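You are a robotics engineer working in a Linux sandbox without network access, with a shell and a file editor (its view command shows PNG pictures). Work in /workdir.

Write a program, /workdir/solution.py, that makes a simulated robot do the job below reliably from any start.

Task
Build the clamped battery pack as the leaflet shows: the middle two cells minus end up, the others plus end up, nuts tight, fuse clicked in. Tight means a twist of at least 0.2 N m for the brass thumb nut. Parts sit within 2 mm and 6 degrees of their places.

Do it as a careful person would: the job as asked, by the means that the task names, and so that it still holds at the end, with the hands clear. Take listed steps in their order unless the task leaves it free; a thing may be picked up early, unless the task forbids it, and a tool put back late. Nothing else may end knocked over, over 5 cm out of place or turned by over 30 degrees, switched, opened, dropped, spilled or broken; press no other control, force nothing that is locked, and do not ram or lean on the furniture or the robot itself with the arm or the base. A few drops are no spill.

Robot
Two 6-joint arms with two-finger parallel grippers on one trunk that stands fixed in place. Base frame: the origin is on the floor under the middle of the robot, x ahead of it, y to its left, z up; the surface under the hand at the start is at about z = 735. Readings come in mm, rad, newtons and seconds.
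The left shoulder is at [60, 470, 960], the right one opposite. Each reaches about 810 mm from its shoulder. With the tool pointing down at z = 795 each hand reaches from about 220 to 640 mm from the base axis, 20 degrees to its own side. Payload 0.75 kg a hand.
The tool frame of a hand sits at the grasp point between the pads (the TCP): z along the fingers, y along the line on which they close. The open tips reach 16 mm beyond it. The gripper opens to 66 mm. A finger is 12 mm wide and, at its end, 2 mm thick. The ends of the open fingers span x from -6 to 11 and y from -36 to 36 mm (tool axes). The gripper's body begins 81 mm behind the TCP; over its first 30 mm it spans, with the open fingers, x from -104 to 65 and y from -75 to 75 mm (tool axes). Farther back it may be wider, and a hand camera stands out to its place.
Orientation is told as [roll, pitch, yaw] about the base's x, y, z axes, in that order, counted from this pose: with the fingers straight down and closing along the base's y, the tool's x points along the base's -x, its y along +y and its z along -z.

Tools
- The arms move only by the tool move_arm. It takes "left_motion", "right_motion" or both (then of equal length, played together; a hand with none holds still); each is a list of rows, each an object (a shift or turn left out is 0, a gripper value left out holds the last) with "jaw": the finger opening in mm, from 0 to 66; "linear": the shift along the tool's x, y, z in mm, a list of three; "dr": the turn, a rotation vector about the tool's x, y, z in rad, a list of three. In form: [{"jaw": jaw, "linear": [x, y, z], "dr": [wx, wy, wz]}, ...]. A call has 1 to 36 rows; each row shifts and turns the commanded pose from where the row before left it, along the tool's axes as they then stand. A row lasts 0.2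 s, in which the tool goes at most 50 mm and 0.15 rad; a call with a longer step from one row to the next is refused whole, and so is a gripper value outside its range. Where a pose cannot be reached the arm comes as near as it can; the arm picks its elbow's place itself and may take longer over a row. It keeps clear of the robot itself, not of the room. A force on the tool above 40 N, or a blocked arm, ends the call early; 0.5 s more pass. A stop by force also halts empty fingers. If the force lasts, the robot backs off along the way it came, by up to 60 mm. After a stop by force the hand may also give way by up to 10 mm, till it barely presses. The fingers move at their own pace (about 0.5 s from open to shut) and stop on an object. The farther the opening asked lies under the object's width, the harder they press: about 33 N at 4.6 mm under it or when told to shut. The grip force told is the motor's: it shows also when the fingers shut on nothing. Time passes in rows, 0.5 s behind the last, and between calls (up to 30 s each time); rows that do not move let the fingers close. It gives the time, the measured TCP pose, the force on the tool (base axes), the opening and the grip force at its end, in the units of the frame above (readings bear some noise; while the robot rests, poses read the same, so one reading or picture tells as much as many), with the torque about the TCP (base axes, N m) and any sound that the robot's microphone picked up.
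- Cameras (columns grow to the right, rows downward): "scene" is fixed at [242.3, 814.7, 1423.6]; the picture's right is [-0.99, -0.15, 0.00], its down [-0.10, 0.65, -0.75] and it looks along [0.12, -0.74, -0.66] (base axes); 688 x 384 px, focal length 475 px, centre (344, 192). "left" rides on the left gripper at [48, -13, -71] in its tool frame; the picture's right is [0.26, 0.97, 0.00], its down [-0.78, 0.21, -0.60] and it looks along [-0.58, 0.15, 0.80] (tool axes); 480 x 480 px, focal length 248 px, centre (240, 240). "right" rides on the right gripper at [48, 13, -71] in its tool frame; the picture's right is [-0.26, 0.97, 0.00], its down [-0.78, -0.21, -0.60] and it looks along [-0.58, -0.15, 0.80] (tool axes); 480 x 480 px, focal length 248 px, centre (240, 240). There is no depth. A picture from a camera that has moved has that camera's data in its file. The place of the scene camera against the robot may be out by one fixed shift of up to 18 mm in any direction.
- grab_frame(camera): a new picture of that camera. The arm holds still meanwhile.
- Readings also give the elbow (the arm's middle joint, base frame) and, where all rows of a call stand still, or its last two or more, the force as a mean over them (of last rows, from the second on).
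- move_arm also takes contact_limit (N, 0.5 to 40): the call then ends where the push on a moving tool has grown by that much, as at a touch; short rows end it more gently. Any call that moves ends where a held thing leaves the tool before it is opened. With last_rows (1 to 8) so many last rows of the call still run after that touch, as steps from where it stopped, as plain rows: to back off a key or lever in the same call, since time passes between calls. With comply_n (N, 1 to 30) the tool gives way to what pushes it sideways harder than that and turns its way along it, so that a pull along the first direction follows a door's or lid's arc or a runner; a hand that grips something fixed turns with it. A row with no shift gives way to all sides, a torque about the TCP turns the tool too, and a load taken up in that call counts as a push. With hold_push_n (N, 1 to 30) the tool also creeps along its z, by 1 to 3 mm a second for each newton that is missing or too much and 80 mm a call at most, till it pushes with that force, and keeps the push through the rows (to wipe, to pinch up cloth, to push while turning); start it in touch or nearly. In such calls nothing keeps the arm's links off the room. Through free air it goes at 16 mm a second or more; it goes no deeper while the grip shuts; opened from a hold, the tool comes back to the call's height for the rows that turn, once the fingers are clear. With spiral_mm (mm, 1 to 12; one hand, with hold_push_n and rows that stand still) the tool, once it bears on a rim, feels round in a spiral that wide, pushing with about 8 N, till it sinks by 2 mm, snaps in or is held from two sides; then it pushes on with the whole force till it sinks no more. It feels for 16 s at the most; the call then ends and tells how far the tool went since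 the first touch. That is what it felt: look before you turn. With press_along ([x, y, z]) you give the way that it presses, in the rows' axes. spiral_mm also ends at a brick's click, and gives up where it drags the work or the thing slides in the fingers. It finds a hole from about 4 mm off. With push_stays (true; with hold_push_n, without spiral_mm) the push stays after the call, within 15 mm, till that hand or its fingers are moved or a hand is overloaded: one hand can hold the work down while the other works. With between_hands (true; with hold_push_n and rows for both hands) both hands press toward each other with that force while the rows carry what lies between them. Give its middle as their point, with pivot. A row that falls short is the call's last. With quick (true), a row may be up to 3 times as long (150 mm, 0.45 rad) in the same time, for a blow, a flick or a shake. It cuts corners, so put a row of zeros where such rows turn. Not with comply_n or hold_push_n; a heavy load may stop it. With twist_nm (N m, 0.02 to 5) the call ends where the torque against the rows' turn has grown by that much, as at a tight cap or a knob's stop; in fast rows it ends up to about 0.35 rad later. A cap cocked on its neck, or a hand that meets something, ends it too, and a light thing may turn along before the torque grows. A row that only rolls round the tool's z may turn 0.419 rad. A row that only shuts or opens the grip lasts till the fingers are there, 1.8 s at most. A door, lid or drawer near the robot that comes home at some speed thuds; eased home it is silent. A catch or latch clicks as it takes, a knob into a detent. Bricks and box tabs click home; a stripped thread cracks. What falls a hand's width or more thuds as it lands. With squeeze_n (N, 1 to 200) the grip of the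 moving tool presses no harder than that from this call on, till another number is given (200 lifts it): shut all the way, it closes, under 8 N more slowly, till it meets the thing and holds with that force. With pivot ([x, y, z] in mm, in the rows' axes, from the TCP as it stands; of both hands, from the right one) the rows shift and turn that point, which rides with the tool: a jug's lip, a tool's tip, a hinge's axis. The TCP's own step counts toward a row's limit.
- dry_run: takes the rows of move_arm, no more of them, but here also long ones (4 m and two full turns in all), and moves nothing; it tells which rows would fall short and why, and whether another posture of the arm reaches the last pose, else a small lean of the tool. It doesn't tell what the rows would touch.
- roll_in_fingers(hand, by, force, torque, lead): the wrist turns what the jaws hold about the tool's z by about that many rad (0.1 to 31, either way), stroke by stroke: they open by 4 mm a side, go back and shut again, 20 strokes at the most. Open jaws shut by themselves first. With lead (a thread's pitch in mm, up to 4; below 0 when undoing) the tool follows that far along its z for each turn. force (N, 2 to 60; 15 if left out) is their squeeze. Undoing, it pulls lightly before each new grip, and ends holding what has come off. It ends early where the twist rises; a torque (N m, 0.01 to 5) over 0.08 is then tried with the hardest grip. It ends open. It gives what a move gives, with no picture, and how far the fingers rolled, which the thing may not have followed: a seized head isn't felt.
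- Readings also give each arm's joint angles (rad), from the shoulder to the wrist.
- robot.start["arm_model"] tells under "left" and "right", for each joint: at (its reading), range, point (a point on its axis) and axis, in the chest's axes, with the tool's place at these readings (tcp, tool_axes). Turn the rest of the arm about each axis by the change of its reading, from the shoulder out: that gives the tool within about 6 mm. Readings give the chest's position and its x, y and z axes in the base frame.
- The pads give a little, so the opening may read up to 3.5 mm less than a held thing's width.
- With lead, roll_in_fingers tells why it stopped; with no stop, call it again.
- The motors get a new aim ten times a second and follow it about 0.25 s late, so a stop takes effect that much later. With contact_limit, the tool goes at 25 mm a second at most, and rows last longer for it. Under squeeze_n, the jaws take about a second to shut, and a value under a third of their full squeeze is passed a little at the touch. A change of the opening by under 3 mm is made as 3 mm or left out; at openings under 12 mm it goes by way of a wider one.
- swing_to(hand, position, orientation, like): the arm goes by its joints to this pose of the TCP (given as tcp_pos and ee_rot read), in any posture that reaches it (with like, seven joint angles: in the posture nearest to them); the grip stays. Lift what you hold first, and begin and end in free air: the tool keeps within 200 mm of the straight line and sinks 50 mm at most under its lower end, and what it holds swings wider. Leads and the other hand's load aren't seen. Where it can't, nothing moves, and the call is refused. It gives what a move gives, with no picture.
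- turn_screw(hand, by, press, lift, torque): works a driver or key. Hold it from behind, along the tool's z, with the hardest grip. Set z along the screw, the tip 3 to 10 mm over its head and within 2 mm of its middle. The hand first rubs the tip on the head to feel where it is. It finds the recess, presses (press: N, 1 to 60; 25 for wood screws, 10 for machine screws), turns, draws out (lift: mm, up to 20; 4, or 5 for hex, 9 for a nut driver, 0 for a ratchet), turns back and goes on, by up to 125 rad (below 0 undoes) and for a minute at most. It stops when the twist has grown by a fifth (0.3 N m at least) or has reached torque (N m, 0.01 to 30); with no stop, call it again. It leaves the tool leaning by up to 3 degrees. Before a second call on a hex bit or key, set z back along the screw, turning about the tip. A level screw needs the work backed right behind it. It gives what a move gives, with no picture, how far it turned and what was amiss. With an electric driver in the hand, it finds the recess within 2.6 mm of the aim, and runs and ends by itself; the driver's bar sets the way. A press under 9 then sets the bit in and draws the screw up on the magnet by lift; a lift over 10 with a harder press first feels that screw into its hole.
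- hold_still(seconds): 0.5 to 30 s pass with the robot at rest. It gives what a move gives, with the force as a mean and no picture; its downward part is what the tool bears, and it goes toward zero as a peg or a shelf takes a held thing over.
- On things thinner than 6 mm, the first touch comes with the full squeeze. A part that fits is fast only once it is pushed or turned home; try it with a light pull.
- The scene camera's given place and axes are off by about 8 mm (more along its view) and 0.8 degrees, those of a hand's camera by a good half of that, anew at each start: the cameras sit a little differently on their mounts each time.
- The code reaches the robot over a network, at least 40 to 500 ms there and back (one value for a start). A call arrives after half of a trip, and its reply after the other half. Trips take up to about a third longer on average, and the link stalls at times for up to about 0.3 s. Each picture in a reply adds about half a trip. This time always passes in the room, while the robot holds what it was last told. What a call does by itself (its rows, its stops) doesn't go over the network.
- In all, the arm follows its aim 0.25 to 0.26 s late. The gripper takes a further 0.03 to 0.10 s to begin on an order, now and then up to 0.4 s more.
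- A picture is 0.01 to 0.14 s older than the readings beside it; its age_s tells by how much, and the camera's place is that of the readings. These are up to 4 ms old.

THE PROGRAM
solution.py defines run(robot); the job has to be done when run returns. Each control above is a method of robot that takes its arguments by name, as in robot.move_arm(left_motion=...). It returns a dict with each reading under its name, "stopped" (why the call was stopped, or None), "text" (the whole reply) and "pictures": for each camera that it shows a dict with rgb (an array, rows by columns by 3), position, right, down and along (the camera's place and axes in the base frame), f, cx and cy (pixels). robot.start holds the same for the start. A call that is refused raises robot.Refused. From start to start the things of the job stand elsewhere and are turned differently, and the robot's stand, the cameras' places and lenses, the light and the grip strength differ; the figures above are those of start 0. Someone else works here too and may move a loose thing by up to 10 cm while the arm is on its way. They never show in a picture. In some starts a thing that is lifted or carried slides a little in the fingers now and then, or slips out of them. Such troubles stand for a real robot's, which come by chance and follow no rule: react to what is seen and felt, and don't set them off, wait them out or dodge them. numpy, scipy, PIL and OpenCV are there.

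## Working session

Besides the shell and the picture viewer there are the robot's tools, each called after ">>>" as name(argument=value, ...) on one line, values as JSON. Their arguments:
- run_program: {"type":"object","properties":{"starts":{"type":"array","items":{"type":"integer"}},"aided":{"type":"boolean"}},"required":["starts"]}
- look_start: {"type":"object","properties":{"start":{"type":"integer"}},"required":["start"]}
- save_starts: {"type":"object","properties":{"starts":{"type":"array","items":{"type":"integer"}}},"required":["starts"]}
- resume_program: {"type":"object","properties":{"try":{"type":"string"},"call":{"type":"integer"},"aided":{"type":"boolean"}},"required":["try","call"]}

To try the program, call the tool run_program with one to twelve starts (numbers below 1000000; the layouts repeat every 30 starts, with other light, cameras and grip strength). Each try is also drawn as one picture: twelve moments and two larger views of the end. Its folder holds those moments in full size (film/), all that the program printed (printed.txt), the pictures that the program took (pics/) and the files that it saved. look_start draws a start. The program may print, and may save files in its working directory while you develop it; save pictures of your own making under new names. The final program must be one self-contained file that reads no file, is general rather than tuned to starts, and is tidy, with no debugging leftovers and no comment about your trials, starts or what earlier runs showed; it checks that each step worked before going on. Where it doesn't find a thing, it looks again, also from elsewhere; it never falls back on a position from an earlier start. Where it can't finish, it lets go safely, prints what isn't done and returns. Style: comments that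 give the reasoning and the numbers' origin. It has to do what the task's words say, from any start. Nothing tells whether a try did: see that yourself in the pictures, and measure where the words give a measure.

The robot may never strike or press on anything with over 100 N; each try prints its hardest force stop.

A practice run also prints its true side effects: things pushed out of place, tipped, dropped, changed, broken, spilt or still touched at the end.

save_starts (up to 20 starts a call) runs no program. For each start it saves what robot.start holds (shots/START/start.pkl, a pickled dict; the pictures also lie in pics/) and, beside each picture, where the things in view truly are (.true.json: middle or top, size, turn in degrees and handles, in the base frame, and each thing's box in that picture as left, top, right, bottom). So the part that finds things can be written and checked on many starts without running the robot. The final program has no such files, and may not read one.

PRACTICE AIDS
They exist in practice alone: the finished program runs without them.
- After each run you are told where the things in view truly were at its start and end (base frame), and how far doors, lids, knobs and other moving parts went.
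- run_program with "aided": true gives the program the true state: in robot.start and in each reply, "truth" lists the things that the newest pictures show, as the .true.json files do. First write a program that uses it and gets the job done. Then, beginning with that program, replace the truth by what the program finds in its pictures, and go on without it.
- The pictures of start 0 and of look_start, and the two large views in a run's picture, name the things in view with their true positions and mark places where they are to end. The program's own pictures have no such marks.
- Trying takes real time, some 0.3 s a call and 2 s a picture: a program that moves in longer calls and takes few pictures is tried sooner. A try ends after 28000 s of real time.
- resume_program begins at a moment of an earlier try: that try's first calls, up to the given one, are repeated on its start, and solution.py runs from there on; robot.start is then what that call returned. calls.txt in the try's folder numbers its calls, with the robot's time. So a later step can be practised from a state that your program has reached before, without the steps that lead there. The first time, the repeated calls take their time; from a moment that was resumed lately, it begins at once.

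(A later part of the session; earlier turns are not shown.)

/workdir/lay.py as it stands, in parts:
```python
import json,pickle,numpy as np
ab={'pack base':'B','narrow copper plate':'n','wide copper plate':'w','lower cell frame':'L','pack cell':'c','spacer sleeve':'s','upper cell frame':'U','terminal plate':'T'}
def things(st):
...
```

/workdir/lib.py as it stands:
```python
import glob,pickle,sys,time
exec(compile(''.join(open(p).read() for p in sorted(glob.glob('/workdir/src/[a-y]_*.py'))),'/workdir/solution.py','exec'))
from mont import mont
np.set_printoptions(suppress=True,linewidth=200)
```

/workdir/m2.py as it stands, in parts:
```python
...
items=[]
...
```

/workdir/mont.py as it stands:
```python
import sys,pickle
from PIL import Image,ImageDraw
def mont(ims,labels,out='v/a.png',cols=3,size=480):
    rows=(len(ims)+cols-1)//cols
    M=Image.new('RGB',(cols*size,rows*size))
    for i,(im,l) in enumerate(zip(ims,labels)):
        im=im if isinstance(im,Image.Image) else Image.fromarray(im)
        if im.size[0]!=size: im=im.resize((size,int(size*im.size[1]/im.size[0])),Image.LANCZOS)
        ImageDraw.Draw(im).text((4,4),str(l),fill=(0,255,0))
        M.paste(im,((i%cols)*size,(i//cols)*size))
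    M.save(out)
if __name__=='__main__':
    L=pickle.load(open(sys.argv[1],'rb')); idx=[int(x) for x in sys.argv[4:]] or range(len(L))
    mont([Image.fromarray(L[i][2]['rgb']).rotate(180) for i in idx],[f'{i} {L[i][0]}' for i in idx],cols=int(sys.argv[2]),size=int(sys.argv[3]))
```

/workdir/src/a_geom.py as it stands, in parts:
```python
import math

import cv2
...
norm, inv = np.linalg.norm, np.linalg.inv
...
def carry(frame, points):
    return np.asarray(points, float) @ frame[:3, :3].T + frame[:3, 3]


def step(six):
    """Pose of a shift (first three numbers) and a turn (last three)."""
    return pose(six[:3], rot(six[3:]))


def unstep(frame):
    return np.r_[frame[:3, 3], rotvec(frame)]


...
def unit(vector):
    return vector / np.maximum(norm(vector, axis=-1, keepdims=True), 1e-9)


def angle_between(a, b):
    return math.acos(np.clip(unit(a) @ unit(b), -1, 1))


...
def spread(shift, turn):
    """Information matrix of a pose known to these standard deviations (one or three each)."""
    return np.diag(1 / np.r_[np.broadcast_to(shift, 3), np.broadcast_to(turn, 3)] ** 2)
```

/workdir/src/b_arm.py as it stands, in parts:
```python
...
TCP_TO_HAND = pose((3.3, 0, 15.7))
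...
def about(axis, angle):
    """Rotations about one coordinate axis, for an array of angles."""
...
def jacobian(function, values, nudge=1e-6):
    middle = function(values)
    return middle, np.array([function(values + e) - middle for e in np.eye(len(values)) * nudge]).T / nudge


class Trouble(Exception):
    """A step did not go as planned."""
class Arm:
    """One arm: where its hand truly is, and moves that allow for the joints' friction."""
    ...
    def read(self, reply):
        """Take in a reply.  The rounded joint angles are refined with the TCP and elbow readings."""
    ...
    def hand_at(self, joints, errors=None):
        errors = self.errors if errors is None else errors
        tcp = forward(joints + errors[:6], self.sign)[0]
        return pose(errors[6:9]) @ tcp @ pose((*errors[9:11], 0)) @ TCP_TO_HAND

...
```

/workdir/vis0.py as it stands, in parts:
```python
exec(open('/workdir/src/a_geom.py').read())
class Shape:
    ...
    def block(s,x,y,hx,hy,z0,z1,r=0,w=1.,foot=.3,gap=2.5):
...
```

View /workdir/v/a.png

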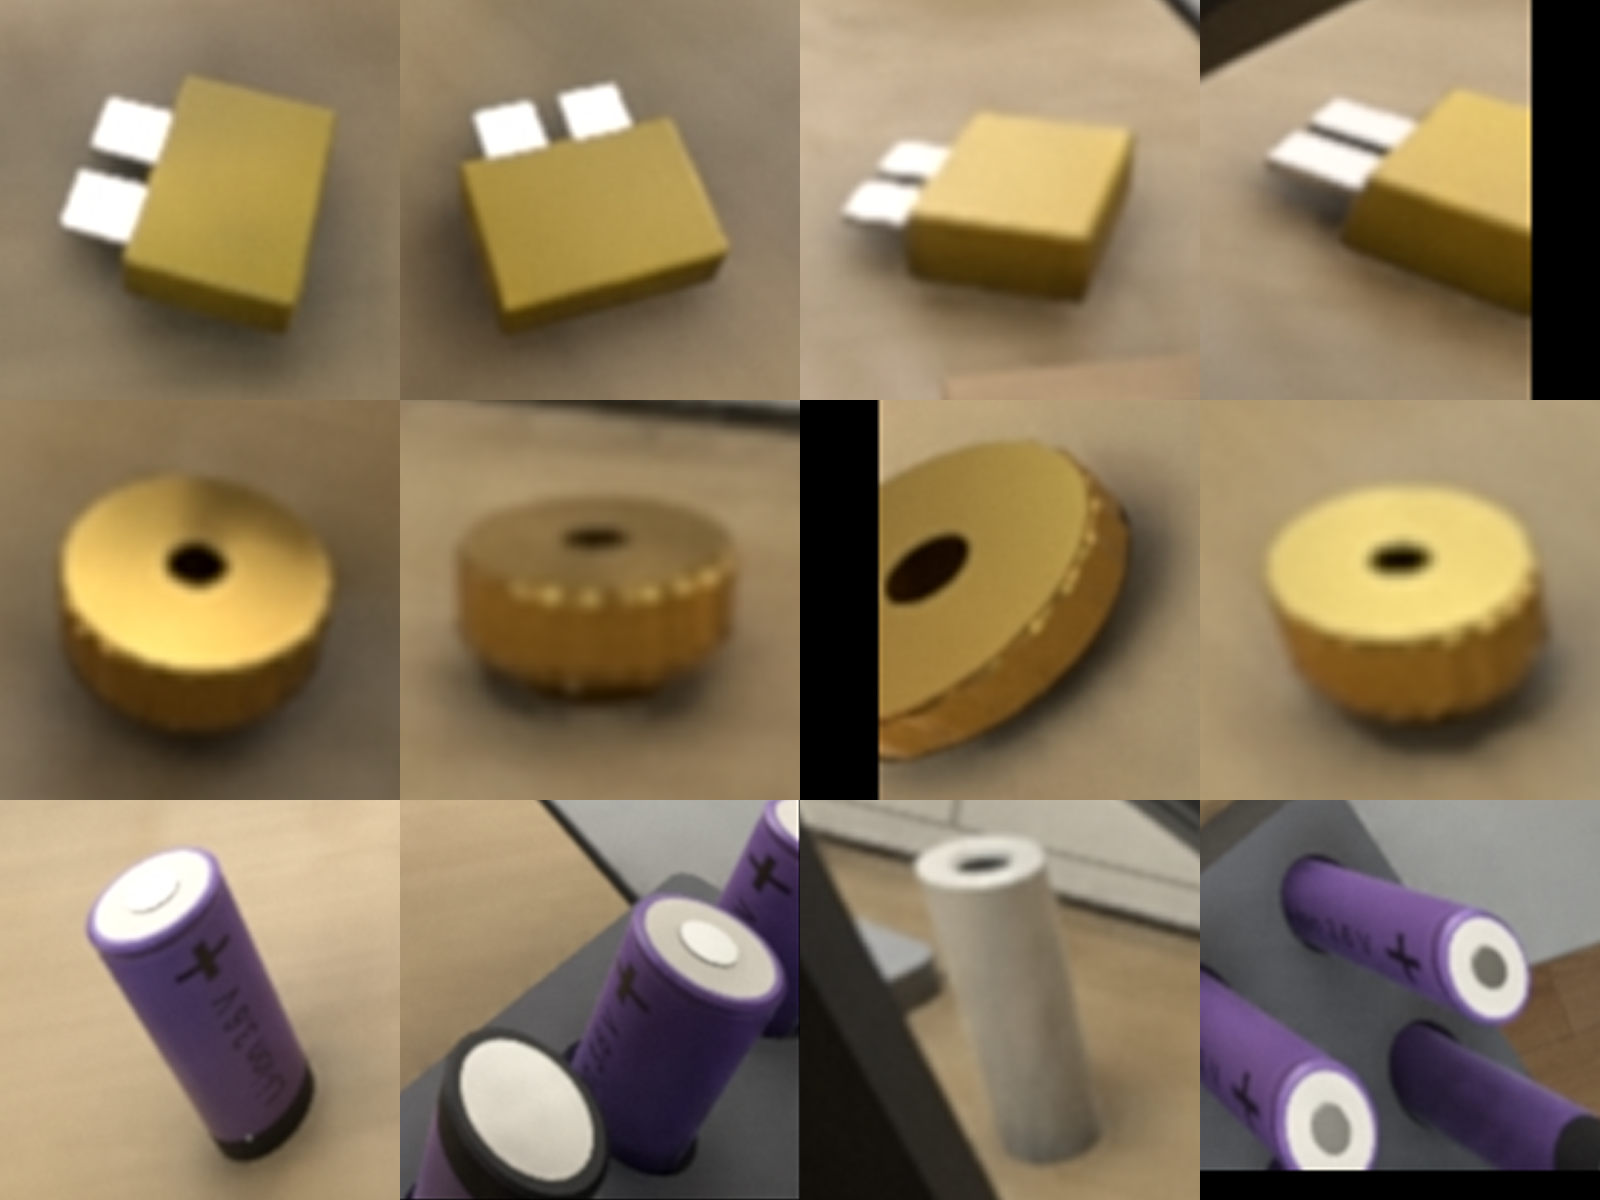

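```bash
cd /workdir && cat m2.py | head -50; cat m7.py m8.py; grep -ho "yellow fuse middle[^;]*;" -r runs/*/*.txt | sort | uniq | head; python3 - <<'E'
import glob,json
for f in glob.glob('/workdir/shots/*/pics/*.true.json')+glob.glob('/workdir/runs/*/pics/*.true.json'):
    for t in json.load(open(f))['things']:
        if 'fuse' in t['name'] or 'leaf' in t['name'] or 'block' in t['name'] or 'holder' in t['name'] or 'stand' in t['name']: print(f[9:22],{k:v for k,v in t.items() if k!='box'})
E
```

```text
import pickle
from vis0 import *
from head import rpy2R
from mont import mont
np.set_printoptions(suppress=True,linewidth=200)
def mount(side):
    s=-1 if side=='left' else 1
    a=unit(np.array([-.578,-.152*s,.802])); r=np.array([-.256*s,.967,0]); r=unit(r-a*(a@r))
    return pose((48,13*s,-71),np.c_[r,np.cross(a,r),a])
d=dict(x0=11.3,z0=15.7,x1=1,z1=15.5,t1=0,fx=-17,ft=7,ox=23.5,ot=20,t0=1.0,ax=5.4,at=2,az=-4.3,hx=-14.3,ht=7.5,kx=23.5,kt=4)
def fingers(d,jaw,side):
    s=Shape()
    for g in(1,-1):
        P=lambda x,t,z:(x,g*(jaw/2+t),z)
        s.line(P(d['x0'],0,d['z0']),P(d['x1'],d['t1'],d['z1']),X,-Z,gap=1)
        s.line(P(d['x1'],d['t1'],d['z1']),P(d['fx'],d['ft'],-45),X,-Z,gap=2)
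        s.line(P(d['x0'],d['t0'],d['z0']),P(d['x0']*.3+.7*d['ox'],d['t0']*.3+.7*d['ot'],d['z0']*.3-40*.7),X,-Z,gap=1.5)
        s.line(P(d['ax'],d['at'],d['az']),P(d['hx'],d['ht'],-56),X,-Z,gap=2,w=.5)
    return s
items=[]
for st in(9,22,27):
    D=pickle.load(open(f'runs/007_start{st}/log.pkl','rb'))
    for side in('left','right'):
        items.append([side,[(View(x['pic']),x['o'][side+'_gripper_width']) for x in D if x['tag']=='jaw' and x['side']==side][1:],inv(mount(side))])
L=pickle.load(open('runs/006_start0/log.pkl','rb'))
items.append(['right',[(View(L[i][2]),L[i][3]['right_gripper_width']) for i in(52,53,54)],inv(mount('right'))])
def coarse(v,sh,T):
    P,uv,n,W,V=v.outline(sh,T); P,n,W=P[V],n[V],W[V]
    im=cv2.GaussianBlur(v.im,(0,0),1.5); gx,gy=cv2.Sobel(im,-1,1,0)/8,cv2.Sobel(im,-1,0,1)/8
    xx,yy,xy=(gx*gx).sum(2),(gy*gy).sum(2),(gx*gy).sum(2); m=xx+yy+6
    A,B=(xx-yy)/m,2*xy/m; c2,s2=n[:,0]**2-n[:,1]**2,2*n[:,0]*n[:,1]
    g=np.stack(np.meshgrid(*[np.arange(-7,7.1,.7)]*3),-1).reshape(-1,1,3)
    uv=v.px(carry(T,P+g)).astype('f4'); sc=((cv2.remap(A,uv,None,1)*c2+cv2.remap(B,uv,None,1)*s2)*W).sum(1)/W.sum()
    return T@pose(g[sc.argmax(),0])
for it in items:
    v,j=it[1][-1] if len(it[1])==4 else it[1][0]; it[2]=coarse(v,fingers(d,j,it[0]),it[2])
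free=[k for k in d if k not in('x0','z0')]
for rnd,reach in enumerate((14,10,8,6,4,3,2,2,2)):
    n=len(free); N=n+6*len(items); H=np.zeros((N,N)); g=np.zeros(N); H[:n,:n]+=np.eye(n)*.05; rs=[]
    for k,it in enumerate(items):
        T=it[2]; sl=np.r_[0:n,n+6*k:n+6*k+6]; Pr=spread(30,.005); H[n+6*k:n+6*k+6,n+6*k:n+6*k+6]+=Pr; g[n+6*k:n+6*k+6]-=Pr@unstep(mount(it[0])@T)
        for v,j in it[1]:
            sh=fingers(d,j,it[0]); P,uv,nn,W,V=v.outline(sh,T); dd,gg=v.seek(uv[V],nn[V],reach)
            def res(d,T):
                P=fingers(d,j,it[0]).edges[:,:3]
                return (v.px(carry(T,P[V]))*nn[V]).sum(1)
            r0=res(d,T); J=np.array([(res({**d,q:d[q]+1e-6},T)-r0)/1e-6 for q in free]+[(res(d,T@step(e*1e-6))-r0)/1e-6 for e in np.eye(6)]).T
            w=W[V]*gg**2/(gg**2+25)/(1+(dd/(.3*reach))**2); H[np.ix_(sl,sl)]+=J.T@(J*w[:,None]); g[sl]+=J.T@(w*dd); rs+=list(dd)
    x=np.linalg.solve(H,g)
    for q,e in zip(free,x): d[q]+=e
from dev0 import *
from scipy.optimize import least_squares
out={}
for st in(20,50):
    D=pickle.load(open(f'runs/009_start{st}/log.pkl','rb'))
    for side in('left','right'):
        M=calib_mount(side,[(View(d['pic']),d['o'][side+'_gripper_width']) for d in D if d['tag']=='jaw' and d['side']==side][::-1][1:])
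        print(st,side,(M[:3,3]-mount(side)[:3,3]).round(1)); R=[]; W=flat(381,89,735,153*DEG); sh=SH['pack base']
        for d in D:
            if d['tag']=='near' and d['side']==side:
                v=View(d['pic']); v.mask=fmask(v,M,66); q=meas_q(d['o'],side); C=pose(*fk(q,side)[:2])@M; T=inv(C)@W
                if not R: T=v.search(sh,T)[1]
                f=v.fit(sh,T); f=v.fit(sh,f['T'],reaches=(2,2)); 
                if f['good']>.6 and (not R or R[-1]['good']<.6): W=C@f['T']
                R.append(dict(q=q,T=f['T'],H=f['H'],good=f['good'],c=ik(*d['cmd'],side),age=d['pic'].get('age_s')))
        print(np.round([r['good'] for r in R],2)); out[st,side]=(M,R)
pickle.dump(out,open('fits009.pkl','wb'))
from dev0 import *
from scipy.optimize import least_squares
def sq(H):
    w,U=np.linalg.eigh(H); return (U*np.sqrt(np.maximum(w,0))).T
for (st,side),(M,R) in pickle.load(open('fits009.pkl','rb')).items():
    for i,r in enumerate(R): r['dir']=np.sign(r['q']-R[i-1]['q']); r['lag']=r['q']-r['c']
    R=[r for r in R[1:] if r['good']>.6]; W=flat(381,89,735,153*DEG)
    for mode in(0,1,2):
        def res(v,full=False):
            O=W@flat(*v[:3]*1000,v[3]); e=[];E=[]
            for r in R:
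                dq=v[4:10]+(v[10:16]*r['dir'] if mode==1 else v[10:16]*r['lag']*100 if mode==2 else 0)
                Hd=pose(*fk(r['q']+dq,side)[:2])@pose((-3.2,0,0)); d=unstep(inv(r['T'])@inv(Hd@M)@O); e+=list(sq(inv(inv(r['H'])+np.diag([.1**2]*3+[.001**2]*3)))@d)
                tip=carry(inv(M),[3,0,15]); E.append(np.r_[carry(inv(O)@Hd@M,tip)-carry(inv(r['T']),tip),d[3:]*57])
            return np.array(E) if full else np.r_[e,v[4:10]/[.01,.01,.01,.04,.04,.04],v[10:]/.01]
        s=least_squares(res,np.zeros(16),x_scale=.01,max_nfev=15); v=s.x*1000
        print(st,side,len(R),mode,'cost %.0f'%s.cost,'rms',res(s.x,True).std(0).round(2),'off',v[4:10].round(),v[10:].round(1))
    print(np.sqrt(np.diag(np.mean([inv(r['H']) for r in R],0)))*[1,1,1,57,57,57])
```

```bash
cd /workdir && cat > src/c_shapes.py <<'E'


# ---------------------------------------------------------------------------
# Shapes.  Sizes were measured in close pictures of the parts.  In a part's own
# frame z counts from its underside and +x points to the pack's plus end.
# ---------------------------------------------------------------------------
class Shape:
    """Edges to look for, spots of the part's colour, and the solids that it is made of."""

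    def __init__(self, name, colour=None, spots=(), ends=2):
        self.name, self.colour, self.spots = name, colour, np.array(spots, float)
        self.ends = ends                   # 1: its two ends differ, 2: they are alike, 0: it is round
        self.edges = np.zeros((0, 13))     # point, tangent, normals of the two faces that meet, weight
        self.boxes, self.posts = [], []

    def add(self, points, tangent, face, other_face, weight):
        columns = [np.broadcast_to(c, points.shape) for c in (points, tangent, face, other_face)]
        self.edges = np.vstack([self.edges, np.c_[np.hstack(columns), np.full(len(points), weight)]])
        return self

    def line(self, start, end, face=Z, other_face=Z, weight=1.0, gap=2.5):
        way = np.subtract(end, start)
        shares = np.linspace(0, 1, max(2, int(norm(way) / gap)) + 2)[1:-1, None]
        return self.add(start + shares * way, unit(way), face, other_face, weight)

    def rectangle(self, x, y, half_x, half_y, z, weight=1.0, gap=1.5):
        corners = [(x + i * half_x, y + j * half_y, z) for i, j in ((1, 1), (-1, 1), (-1, -1), (1, -1))]
        for k in range(4):
            self.line(corners[k - 1], corners[k], weight=weight, gap=gap)
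        return self

    def ring(self, x, y, radius, z, weight=1.0, face=Z, wall=False):
        """A circle on a face, at a wall (`wall`), or where the two meet."""
        out = about(2, np.linspace(0, 2 * math.pi, max(12, int(2.5 * radius)), endpoint=False))[..., 0]
        return self.add(out * radius + (x, y, z), np.cross(Z, out), face, out if wall else face, weight)

    def box(self, half_x, half_y, low, high, corner=0.0, foot=0.3, gap=2.5, x=0.0):
        """A block.  Its foot counts little by default, as it lies in the block's own shadow."""
        for out, along, depth, length in ((X, Y, half_x, half_y), (Y, X, half_y, half_x)):
            for side in (out, -out):
                middle, reach = X * x + side * depth, along * (length - corner)
                self.line(middle - reach + Z * high, middle + reach + Z * high, side, Z, 1.0, gap)
                self.line(middle - reach + Z * low, middle + reach + Z * low, side, -Z, foot, gap)
        for i, j in ((1, 1), (-1, 1), (-1, -1), (1, -1)) if not corner else ():
            upright = np.array([x + i * half_x, j * half_y, 0])
            self.line(upright + Z * low, upright + Z * high, i * X, j * Y, 0.7, gap)
        return self.solid((x - half_x, -half_y, low), (x + half_x, half_y, high))

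    def solid(self, low, high):
        self.boxes.append(np.array([low, high], float))
        return self

    def post(self, x, y, radius, low, high, weight=1.0, foot=0.3, top=1.0):
        self.posts.append((x, y, radius, low, high, weight))
        return self.ring(x, y, radius, high, top, Z, True).ring(x, y, radius, low, foot, -Z, True)

    def samples(self, eye):
        """Points, tangents and weights of the edges that face an eye, with the posts' silhouettes."""
        edges = self.edges
        sight = unit(eye - edges[:, :3])
        facing = np.maximum((sight * edges[:, 6:9]).sum(1), (sight * edges[:, 9:12]).sum(1)) > 0.08
        parts = [edges[facing & (edges[:, 12] > 0)]]
        for x, y, radius, low, high, weight in self.posts:
            away = eye[:2] - (x, y)
            half = math.acos(min(1, radius / norm(away)))
            for angle in math.atan2(away[1], away[0]) + np.array([half, -half]) if half > 0.3 else ():
                foot = np.array([x + radius * math.cos(angle), y + radius * math.sin(angle), 0])
                parts.append(Shape('').line(foot + Z * low, foot + Z * high, weight=weight).edges)
        edges = np.vstack(parts)
        return edges[:, :3], edges[:, 3:6], edges[:, 12]

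    def hides(self, points, eye, grow=-0.4):
        """Which points the solids, grown by so much, hide from the eye."""
        ray = eye - points
        ray[np.abs(ray) < 1e-6] = 1e-6
        hidden = np.zeros(len(points), bool)
        for low, high in self.boxes:
            a, b = (low - grow - points) / ray, (high + grow - points) / ray
            hidden |= np.maximum(np.minimum(a, b).max(1), 0) < np.minimum(np.maximum(a, b).min(1), 1)
        for x, y, radius, low, high, _ in self.posts:
            off, square = points[:, :2] - (x, y), (ray[:, :2] ** 2).sum(1)
            nearest = -(off * ray[:, :2]).sum(1) / square
            half = np.sqrt(np.maximum(nearest ** 2 - ((off ** 2).sum(1) - (radius + grow) ** 2) / square, 0))
            a, b = (low - grow - points[:, 2]) / ray[:, 2], (high + grow - points[:, 2]) / ray[:, 2]
            hidden |= (np.maximum(np.maximum(nearest - half, np.minimum(a, b)), 0)
                       < np.minimum(np.minimum(nearest + half, np.maximum(a, b)), 1))
        return hidden

    @functools.cached_property
    def skin(self):
        """Points about 3 mm apart on the solids, for working out clearances."""
        span = lambda low, high: np.linspace(low, high, int((high - low) / 3) + 2)
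        parts = []
        for low, high in self.boxes:
            points = grid(*map(span, low, high))
            parts.append(points[((points == low) | (points == high))[:, :2].any(1) | (points[:, 2] == high[2])])
        for x, y, radius, low, high, _ in self.posts:
            angle, z = grid(span(0, 2 * math.pi * radius)[1:] / radius, span(low, high)).T
            parts.append(np.c_[x + radius * np.cos(angle), y + radius * np.sin(angle), z])
        return np.vstack(parts)


ROD_X, ROD_TOP = 50.0, 102.0
SLOTS = [(x, y) for x in (-24.0, 0.0, 24.0) for y in (-12.0, 12.0)]


def slab(name, colour, half_y, top, ends, ridge=None):
    """One of the four big parts: 124 long with round corners, and perhaps a ridge round plate pockets."""
    spots = [(x, y, top) for x in (-56, -44, 44, 56) for y in (-9, 9, 20)]
    spots += [(x, y, ridge or top) for x in (-36, -12, 12, 36) for y in (-25.5, 25.5)]
    shape = Shape(name, colour, spots, ends).box(62, half_y, 0, top, corner=5)
    if ridge:
        shape.edges = shape.edges[(np.abs(shape.edges[:, 0]) > 42) | (shape.edges[:, 2] < 1)]
        for side in (1, -1):
            shape.line((-40, 28.1 * side, ridge), (40, 28.1 * side, ridge), Y * side, Z)
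            shape.solid((-41, 26.1 * side - 2, top), (41, 26.1 * side + 2, ridge))
            shape.solid((38.4 * side - 2.6, -28, top), (38.4 * side + 2.6, 28, ridge))
        shape.rectangle(0, 0, 35.7, 24.1, ridge, 0.3, 2.5)
    return shape


def bored(shape, top, rod_hole, cell_hole=None):
    for x in (-ROD_X, ROD_X):
        shape.ring(x, 0, rod_hole, top)
    for x, y in SLOTS if cell_hole else ():
        shape.ring(x, y, cell_hole, top)
    return shape


def labelled(shape):
    """The red plus label and the black minus label."""
    return shape.rectangle(51, -19, 8, 5, 8).rectangle(-51, -19, 8, 5, 8)


def with_rods(shape):
    for x in (-ROD_X, ROD_X):
        shape.post(x, 0, 2.85, 8, 99.7, weight=0.6, foot=0, top=0.5).solid((x - 1, -1, 99), (x + 1, 1, ROD_TOP))
    return shape


def copper_plate(name, half_x):
    spots = grid(np.linspace(3 - half_x, half_x - 3, 3), (-19, -7, 7, 19), [4])
    return Shape(name, 'copper', spots).box(half_x, 23, 0, 4, corner=2, foot=0.5, gap=2)


def upright(name, colour, radius, low, high):
    return Shape(name, colour, grid([0], [0], np.linspace(low, high, 8)), ends=0)


BASE = with_rods(labelled(slab('base', 'grey', 29, 8, 1, ridge=10)))
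LOWER = bored(slab('lower frame', 'dark', 28, 12, 2), 12, 4.1, 10)
UPPER = bored(slab('upper frame', 'orange', 28, 7, 1, ridge=9), 7, 3.5, 9.5)
TERMINAL = bored(labelled(slab('terminal plate', 'grey', 28, 8, 1)), 8, 3.5)
TERMINAL.box(17, 7, 8, 19, foot=1, gap=1.5).rectangle(0, 0, 11.2, 2, 19, 0.5)      # the fuse holder and its slot
TERMINAL.post(24, 18.5, 4.3, 8, 15, top=0.3).post(-24, 18.5, 4.3, 8, 15, top=0.3)
NARROW, WIDE = copper_plate('narrow plate', 10.5), copper_plate('wide plate', 22.5)
CELL = upright('cell', 'purple', 9, 25, 48).post(0, 0, 9, 0.5, 64, top=0.7).ring(0, 0, 7.5, 64.5)
SLEEVE = upright('sleeve', 'white', 8, 8, 36).post(0, 0, 8, 0, 46).ring(0, 0, 3.6, 46).ring(0, 0, 3.6, 0, face=-Z)
NUT = Shape('nut', 'brass', about(2, np.arange(10) * 0.63) @ (8, 0, 14), ends=0)
NUT.post(0, 0, 12.3, 5, 14, foot=0.6).ring(0, 0, 2.6, 14, 2.0).post(0, 0, 7, 0, 5, weight=0.2, foot=0, top=0)
FUSE = Shape('fuse', 'yellow', grid((-10, 0, 10), [0], (14, 20, 26))).box(14.5, 4.5, 10, 30, foot=1, gap=1.5)
FUSE.box(4, 0.5, 0, 10, foot=1, gap=1.5, x=6).box(4, 0.5, 0, 10, foot=1, gap=1.5, x=-6)


def finger_edges(jaw):
    """The fingers' edges that their own camera sees against the bench, in the hand frame."""
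    shape = Shape('fingers')
    for side in (1, -1):
        for start, end, weight, gap in (((4.8, 0, 0), (-4.9, 0, 0), 1, 1),
                                        ((-4.9, 0, 0), (-26.7, 6.05, -60.7), 1, 2),
                                        ((4.8, 2.03, 0), (12.7, 19.1, -39), 1, 1.5),
                                        ((-2, 2, -19.5), (-21, 7.4, -71.7), 0.5, 2)):
            shape.line(*(np.add(p, Y * jaw / 2) * (1, side, 1) for p in (start, end)), X, -Z, weight, gap)
    return shape


def finger_hulls(jaw):
    """Corners of the convex pieces of both fingers: tapered blade, knuckle and carriage."""
    pieces = [[(x, y, 0) for x in (-4.9, 4.8) for y in (0, 2)]
              + [(x, y, z) for x, z in ((16.1, -55.7), (-28.5, -65.7)) for y in (5, 26.5)],
              [(x, y, z) for x, z in ((16.1, -54.7), (26, -62), (26.5, -71), (20, -85), (-33.5, -85), (-33.5, -70),
                                      (-26.5, -60.7)) for y in (5, 27)]]
    return [(np.array(piece) + Y * jaw / 2) * (1, side, 1) for piece in pieces for side in (1, -1)]
E
python3 - <<'E'
p='/workdir/src/a_geom.py'
s=open(p).read()
s=s.replace("import math\n","import functools\nimport math\n").replace('''def angle_between''','''def grid(*axes):
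    """All combinations of the values, one to a row."""
    return np.stack(np.meshgrid(*axes, indexing='ij'), -1).reshape(-1, len(axes)).astype(float)


def angle_between''')
open(p,'w').write(s)
E
cat > src/d_vision.py <<'E'


# ---------------------------------------------------------------------------
# Vision.  A part is found by its colour and outline, then its edges are
# fitted to the picture to a fraction of a pixel.
# ---------------------------------------------------------------------------
class Fit:
    """A shape's pose in a camera's frame, and what the picture alone says about it."""

    def __init__(self, view, shape, place, slope, misfit, share, length):
        self.view, self.shape, self.place = view, shape, place
        self.share = share       # of the edges that should show, so many were found
        self.length = length     # how many edge samples that is
        basis, self.root = np.linalg.qr(slope)
        self.offset = basis.T @ misfit

    def misfit(self, place):
        """Six numbers, in standard deviations, for how badly another pose would match the picture."""
        return self.root @ unstep(inv(self.place) @ place) - self.offset

    @property
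    def pose(self):
        return self.view.camera @ self.place


class View:
    """One picture of a hand camera."""

    def __init__(self, picture, arm):
        self.rgb, self.focal = picture['rgb'], picture['f']
        self.centre = np.array([picture['cx'], picture['cy']]) - 0.5
        self.arm, self.joints, self.jaw = arm, arm.joints, arm.jaw
        self.smooth = cv2.GaussianBlur(self.rgb.astype('f4'), (0, 0), 0.6)
        # Brightness and two colour differences: copper on wood differs in colour more than in brightness.
        self.image = cv2.transform(self.smooth, np.array([[.33, .34, .33], [1, -1, 0], [.4, .4, -.8]], 'f4'))
        self.covered = np.zeros(self.rgb.shape[:2], 'u1')
        for corners in finger_hulls(self.jaw) if arm.mount is not None else ():
            self.cover(carry(inv(arm.mount), corners), 3)

    @property
    def camera(self):
        return self.arm.hand_at(self.joints) @ self.arm.mount

    def cover(self, points, margin):
        """Leave out what a convex thing with these corners (camera frame) covers."""
        hull = cv2.convexHull(np.clip(self.pixels(points), -3000, 3000).round().astype('i4'))
        cv2.fillConvexPoly(self.covered, hull, 1)
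        cv2.polylines(self.covered, [hull], True, 1, 2 * margin)

    def pixels(self, points):
        return points[..., :2] / np.maximum(points[..., 2:], 1) * self.focal + self.centre

    def shows(self, pixels):
        inside = ((pixels > 3) & (pixels < np.array(self.covered.shape[::-1]) - 4)).all(-1)
        column, row = np.moveaxis(np.where(inside[..., None], pixels + 0.5, 0).astype(int), -1, 0)
        return inside & (self.covered[row, column] == 0)

    def outline(self, shape, place, blockers=()):
        """The edge samples that should show: points, pixels, normals in the picture, and weights."""
        eye = inv(place)[:3, 3]
        points, tangents, weights = shape.samples(eye)
        seen = carry(place, points)
        pixels = self.pixels(seen)
        keep = self.shows(pixels) & (seen[:, 2] > 10) & ~shape.hides(points, eye)
        for other, at in blockers:
            keep &= ~other.hides(carry(inv(at), seen), inv(at)[:3, 3], 0.3)
        along = unit(self.pixels(carry(place, points + 0.1 * tangents)) - pixels)
        return points[keep], pixels[keep], along[keep, ::-1] * (1, -1), weights[keep]

    def seek_edges(self, pixels, normals, reach):
        """Offset and contrast of the most likely edge within `reach` pixels along each normal."""
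        offsets = np.arange(-2 * reach - 3, 2 * reach + 4) * 0.5
        profile = 0
        for aside in (-1, 0, 1):
            at = (pixels + normals[:, ::-1] * (aside, -aside))[:, None] + normals[:, None] * offsets[:, None]
            profile = profile + cv2.remap(self.image, at.astype('f4'), None, cv2.INTER_CUBIC,
                                          borderMode=cv2.BORDER_REPLICATE) / 3
        rise, offsets = norm(profile[:, 2:] - profile[:, :-2], axis=2), offsets[2:-2]
        peak = (rise[:, 1:-1] >= rise[:, :-2]) & (rise[:, 1:-1] > rise[:, 2:])
        score = peak * np.sqrt(rise[:, 1:-1]) * np.exp(-0.7 * (offsets / reach) ** 2)
        rows, best = np.arange(len(pixels)), score.argmax(1)
        before, top, after = (rise[rows, best + k] for k in range(3))
        found = score[rows, best] > 0
        return found * (offsets[best] + 0.25 * (before - after) / np.minimum(before - 2 * top + after, -1e-6)), found * top

    def fit(self, shape, guess, prior, blockers=(), reaches=(4, 3, 2, 2)):
        """Move a shape from a guess (camera frame) till its edges lie on the picture's.  None if too little shows."""
        place = guess
        for reach in reaches:
            points, pixels, normals, weights = self.outline(shape, place, blockers)
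            if len(points) < 10:
                return None
            offsets, contrast = self.seek_edges(pixels, normals, reach)
            goals = (pixels * normals).sum(1) + offsets
            for turn in range(4):
                seen = carry(place, points)
                misfit = goals - (self.pixels(seen) * normals).sum(1)
                slope = np.c_[normals, -(normals * seen[:, :2]).sum(1) / seen[:, 2]] * self.focal / seen[:, 2:]
                slope = slope @ place[:3, :3]
                # Faint edges and outliers count less.  Neighbours err alike, hence all of 0.8 px a sample.
                trust = np.sqrt(weights / (1 + 25 / (contrast ** 2 + 1e-9)) / (1 + (4 * misfit / reach) ** 2)) / 0.8
                slope = np.c_[slope, np.cross(points, slope)] * trust[:, None]
                if turn < 3:
                    place = place @ step(np.linalg.solve(slope.T @ slope + prior, slope.T @ (misfit * trust)
                                                         - prior @ unstep(inv(guess) @ place)))
        found = weights @ ((np.abs(misfit) < 1) & (contrast > 4))
        return Fit(self, shape, place, slope, misfit * trust, found / weights.sum(), found)

    @functools.cached_property
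    def grain(self):
        """Direction of the edge at each pixel, as cosine and sine of twice its angle; fades where there is none."""
        image = cv2.GaussianBlur(self.image, (0, 0), 1.0)
        across, down = cv2.Sobel(image, -1, 1, 0) / 8, cv2.Sobel(image, -1, 0, 1) / 8
        xx, yy, xy = (across ** 2).sum(2), (down ** 2).sum(2), (across * down).sum(2)
        return np.dstack([xx - yy, 2 * xy]) / (xx + yy + 6)[..., None] * (1 - self.covered[..., None])

    def match(self, shape, places):
        """For many nearby poses (camera frame): how well the picture's edges run along the shape's."""
        points, _, normals, weights = self.outline(shape, places[len(places) // 2])
        if len(points) < 10:
            return np.zeros(len(places))
        wanted = np.c_[normals[:, 0] ** 2 - normals[:, 1] ** 2, 2 * normals.prod(1)] * (weights / weights.sum())[:, None]
        return np.concatenate([(self.sample(self.grain, part, points) * wanted).sum((1, 2))
                               for part in np.array_split(places, len(places) // 4000 + 1)])

    def sample(self, image, places, points):
        seen = points @ np.swapaxes(places[:, :3, :3], 1, 2) + places[:, None, :3, 3]
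        return cv2.remap(image, self.pixels(seen).astype('f4'), None, cv2.INTER_LINEAR)


def find_mount(views, sign):
    """The camera's pose in the hand frame, from the fingers at several openings."""
    along, right = unit(np.array([-0.578, 0.152 * sign, 0.802])), np.array([0.256 * sign, 0.967, 0])   # from the task
    right = unit(right - along * (along @ right))
    told = inv(pose((48, -13 * sign, -71), np.c_[right, np.cross(along, right), along])) @ TCP_TO_HAND
    hand = told
    for span in (15, 2):
        places = hand @ pose(grid(*[np.linspace(-span, span, 21)] * 3))
        hand = places[sum(view.match(finger_edges(view.jaw), places) for view in views).argmax()]
    fits = [view.fit(finger_edges(view.jaw), hand, spread(5, 0.05)) for view in views]
    if min(fit.share if fit else 0 for fit in fits) < 0.5:
        raise Trouble('the fingers do not show clearly')
    # The mount's turn is told to about a third of a degree, its place only to several mm.
    misfit = lambda six: np.concatenate([unstep(inv(told) @ hand @ step(six)) / np.repeat([6, 0.006], 3)]
                                        + [fit.misfit(hand @ step(six)) for fit in fits])
    off, slope = jacobian(misfit, np.zeros(6))
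    return inv(hand @ step(-np.linalg.lstsq(slope, off, rcond=None)[0]))
E
cat >> lib.py <<'E'
class Fake:
    start=None
def fake_arm(side):
    a=Arm.__new__(Arm); a.side=side; a.sign=1 if side=='left' else -1; a.errors=np.zeros(11); a.mount=None; a.held=None; return a
def mkview(a,d):
    a.joints=d['q']; a.jaw=d['jaw']; return View(d['pic'],a)
def draw(v,items,size=480,crop=True,col=(0,255,0)):
    uv=np.vstack([v.outline(sh,T)[1] for sh,T in items]+[np.zeros((0,2))])
    if crop and len(uv):
        lo,hi=uv.min(0)-10,uv.max(0)+10; side=(hi-lo).max(); lo=(lo+hi-side)/2
    else: lo,side=np.zeros(2),480
    M=np.array([[-1,0,lo[0]+side],[0,-1,lo[1]+side]])*(size/side); im=cv2.warpAffine(v.rgb,M,(size,size),flags=cv2.INTER_CUBIC)
    for p in uv@M[:,:2].T+M[:,2]: cv2.circle(im,tuple((p*16).astype(int)),12 if crop else 6,col,-1,cv2.LINE_AA,4)
    return im
E
cat > m14.py <<'E'
from lib import *
ims=[];M={}
for st in range(12):
    D=pickle.load(open(f'runs/010_start{st}/log.pkl','rb'))[:-1]
    for side in('left','right'):
        a=fake_arm(side); V=[mkview(a,d) for d in D if d['tag']=='jaw' and d['side']==side]; t=time.time()
        m=M[st,side]=find_mount(V,a.sign); F=[v.fit(finger_edges(v.jaw),inv(m),spread(1,.01)) for v in V]
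        print(st,side,(m[:3,3]+[3.3,0,15.7]-[48,-13*a.sign,-71]).round(1),[(round(float(f.share),2),(inv(f.place)[:3,3]-m[:3,3]).round(1).tolist()) for f in F],round(time.time()-t,1))
        if st<4: ims.append(draw(V[1],[(finger_edges(V[1].jaw),inv(m))],400,False))
mont(ims,['']*8,cols=4,size=400); pickle.dump(M,open('mounts010.pkl','wb'))
E
python3 m14.py
```

```text
0 left [ 8.9  0.5 -7.8] [(0.95, [0.0, -0.1, 0.1]), (0.95, [-0.0, -0.0, -0.1]), (0.98, [-0.1, -0.0, -0.2])] 0.8
0 right [-3.9  3.   0.6] [(1.0, [0.0, 0.1, -0.0]), (1.0, [-0.0, 0.0, -0.0]), (0.92, [-0.2, -0.1, 0.4])] 0.6
1 left [-7.1  3.3  6.1] [(0.95, [0.1, -0.0, -0.0]), (0.96, [-0.1, -0.0, 0.1]), (0.99, [-0.1, -0.0, 0.0])] 0.5
1 right [-1.2 -3.8  3.1] [(1.0, [0.0, 0.1, -0.0]), (1.0, [-0.1, 0.1, 0.2]), (0.99, [-0.1, 0.0, -0.0])] 0.6
2 left [-0.5  3.3  3.6] [(0.96, [-0.1, -0.1, 0.1]), (0.96, [0.0, 0.0, -0.1]), (0.98, [0.1, -0.1, -0.5])] 0.8
2 right [-1.1 -3.8 -4.5] [(1.0, [-0.0, 0.0, 0.1]), (1.0, [0.0, 0.0, -0.1]), (1.0, [0.1, 0.1, -0.4])] 0.8
3 left [-1.3  2.8 -0.4] [(1.0, [-0.0, 0.0, 0.0]), (1.0, [-0.1, 0.0, 0.2]), (0.97, [0.4, -0.2, -1.2])] 0.8
3 right [-0.2 -2.5  2. ] [(0.98, [-0.0, -0.0, -0.0]), (1.0, [-0.1, -0.0, 0.1]), (0.99, [0.5, 0.1, -1.2])] 0.8
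4 left [-1.3 -1.9  1.3] [(0.98, [0.0, -0.0, 0.2]), (0.97, [0.1, -0.0, -0.3]), (0.93, [-0.1, 0.1, 0.2])] 0.7
4 right [ 6.3  0.8 -9.6] [(0.99, [-0.0, 0.0, 0.1]), (1.0, [0.1, 0.0, -0.3]), (0.99, [-0.2, -0.1, 0.2])] 0.8
5 left [3.7 2.3 8.1] [(0.98, [0.0, 0.0, 0.1]), (0.98, [0.0, 0.0, -0.1]), (0.98, [0.1, 0.1, -0.3])] 0.7
5 right [-4.1  3.3  0.9] [(0.99, [0.0, 0.1, 0.0]), (0.99, [-0.0, 0.0, -0.1]), (0.92, [-0.1, -0.2, 0.3])] 0.6
6 left [ 0.3 -4.2 -5.4] [(0.95, [0.0, 0.0, 0.0]), (0.96, [0.1, -0.1, -0.1]), (0.93, [-0.1, 0.1, 0.2])] 0.6
6 right [ 1.2 -0.3 -5.3] [(1.0, [0.0, -0.0, 0.1]), (1.0, [0.1, 0.0, -0.1]), (0.99, [-0.0, -0.1, 0.1])] 0.5
7 left [ 6.1 -3.5 -3.2] [(0.98, [0.1, -0.0, -0.1]), (0.99, [-0.1, 0.0, 0.1]), (0.93, [-0.2, -0.2, 0.2])] 0.6
7 right [-4.3 -3.5  3.8] [(0.97, [0.0, 0.1, 0.0]), (1.0, [-0.0, 0.0, 0.1]), (1.0, [-0.0, 0.0, -0.0])] 0.6
8 left [ 2.5  3.5 -6.8] [(0.95, [-0.0, -0.1, 0.0]), (1.0, [0.1, -0.1, -0.1]), (0.99, [-0.2, 0.0, 0.2])] 0.6
8 right [ 1.9 -2.5  2.1] [(0.95, [-0.0, 0.2, 0.1]), (1.0, [0.1, 0.1, -0.1]), (1.0, [-0.2, -0.1, 0.4])] 0.6
9 left [ 3.1 -0.7  1.2] [(0.98, [-0.0, -0.1, -0.1]), (0.99, [-0.0, 0.0, 0.0]), (0.96, [0.0, 0.1, -0.1])] 0.5
9 right [-0.6 -1.3  3. ] [(0.99, [0.0, 0.0, 0.1]), (0.98, [-0.0, 0.0, -0.1]), (1.0, [0.0, 0.0, -0.2])] 0.6
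10 left [-1.1 -0.1 -3.6] [(0.98, [-0.0, -0.0, 0.0]), (0.95, [0.0, -0.0, -0.2]), (0.91, [-0.1, 0.2, 0.2])] 0.6
10 right [1.5 3.3 2.7] [(0.97, [-0.0, -0.1, 0.0]), (0.98, [0.0, -0.0, -0.2]), (0.96, [-0.0, 0.1, -0.2])] 0.5
11 left [ 4.9 -5.3 -1.1] [(0.91, [0.1, -0.1, 0.0]), (0.92, [-0.0, 0.0, -0.0]), (0.94, [-0.4, -0.1, 0.5])] 0.6
11 right [11.4 -2.9 -6.4] [(1.0, [0.0, 0.2, 0.0]), (1.0, [0.0, 0.1, -0.0]), (1.0, [-0.3, -0.1, 0.4])] 0.6
```

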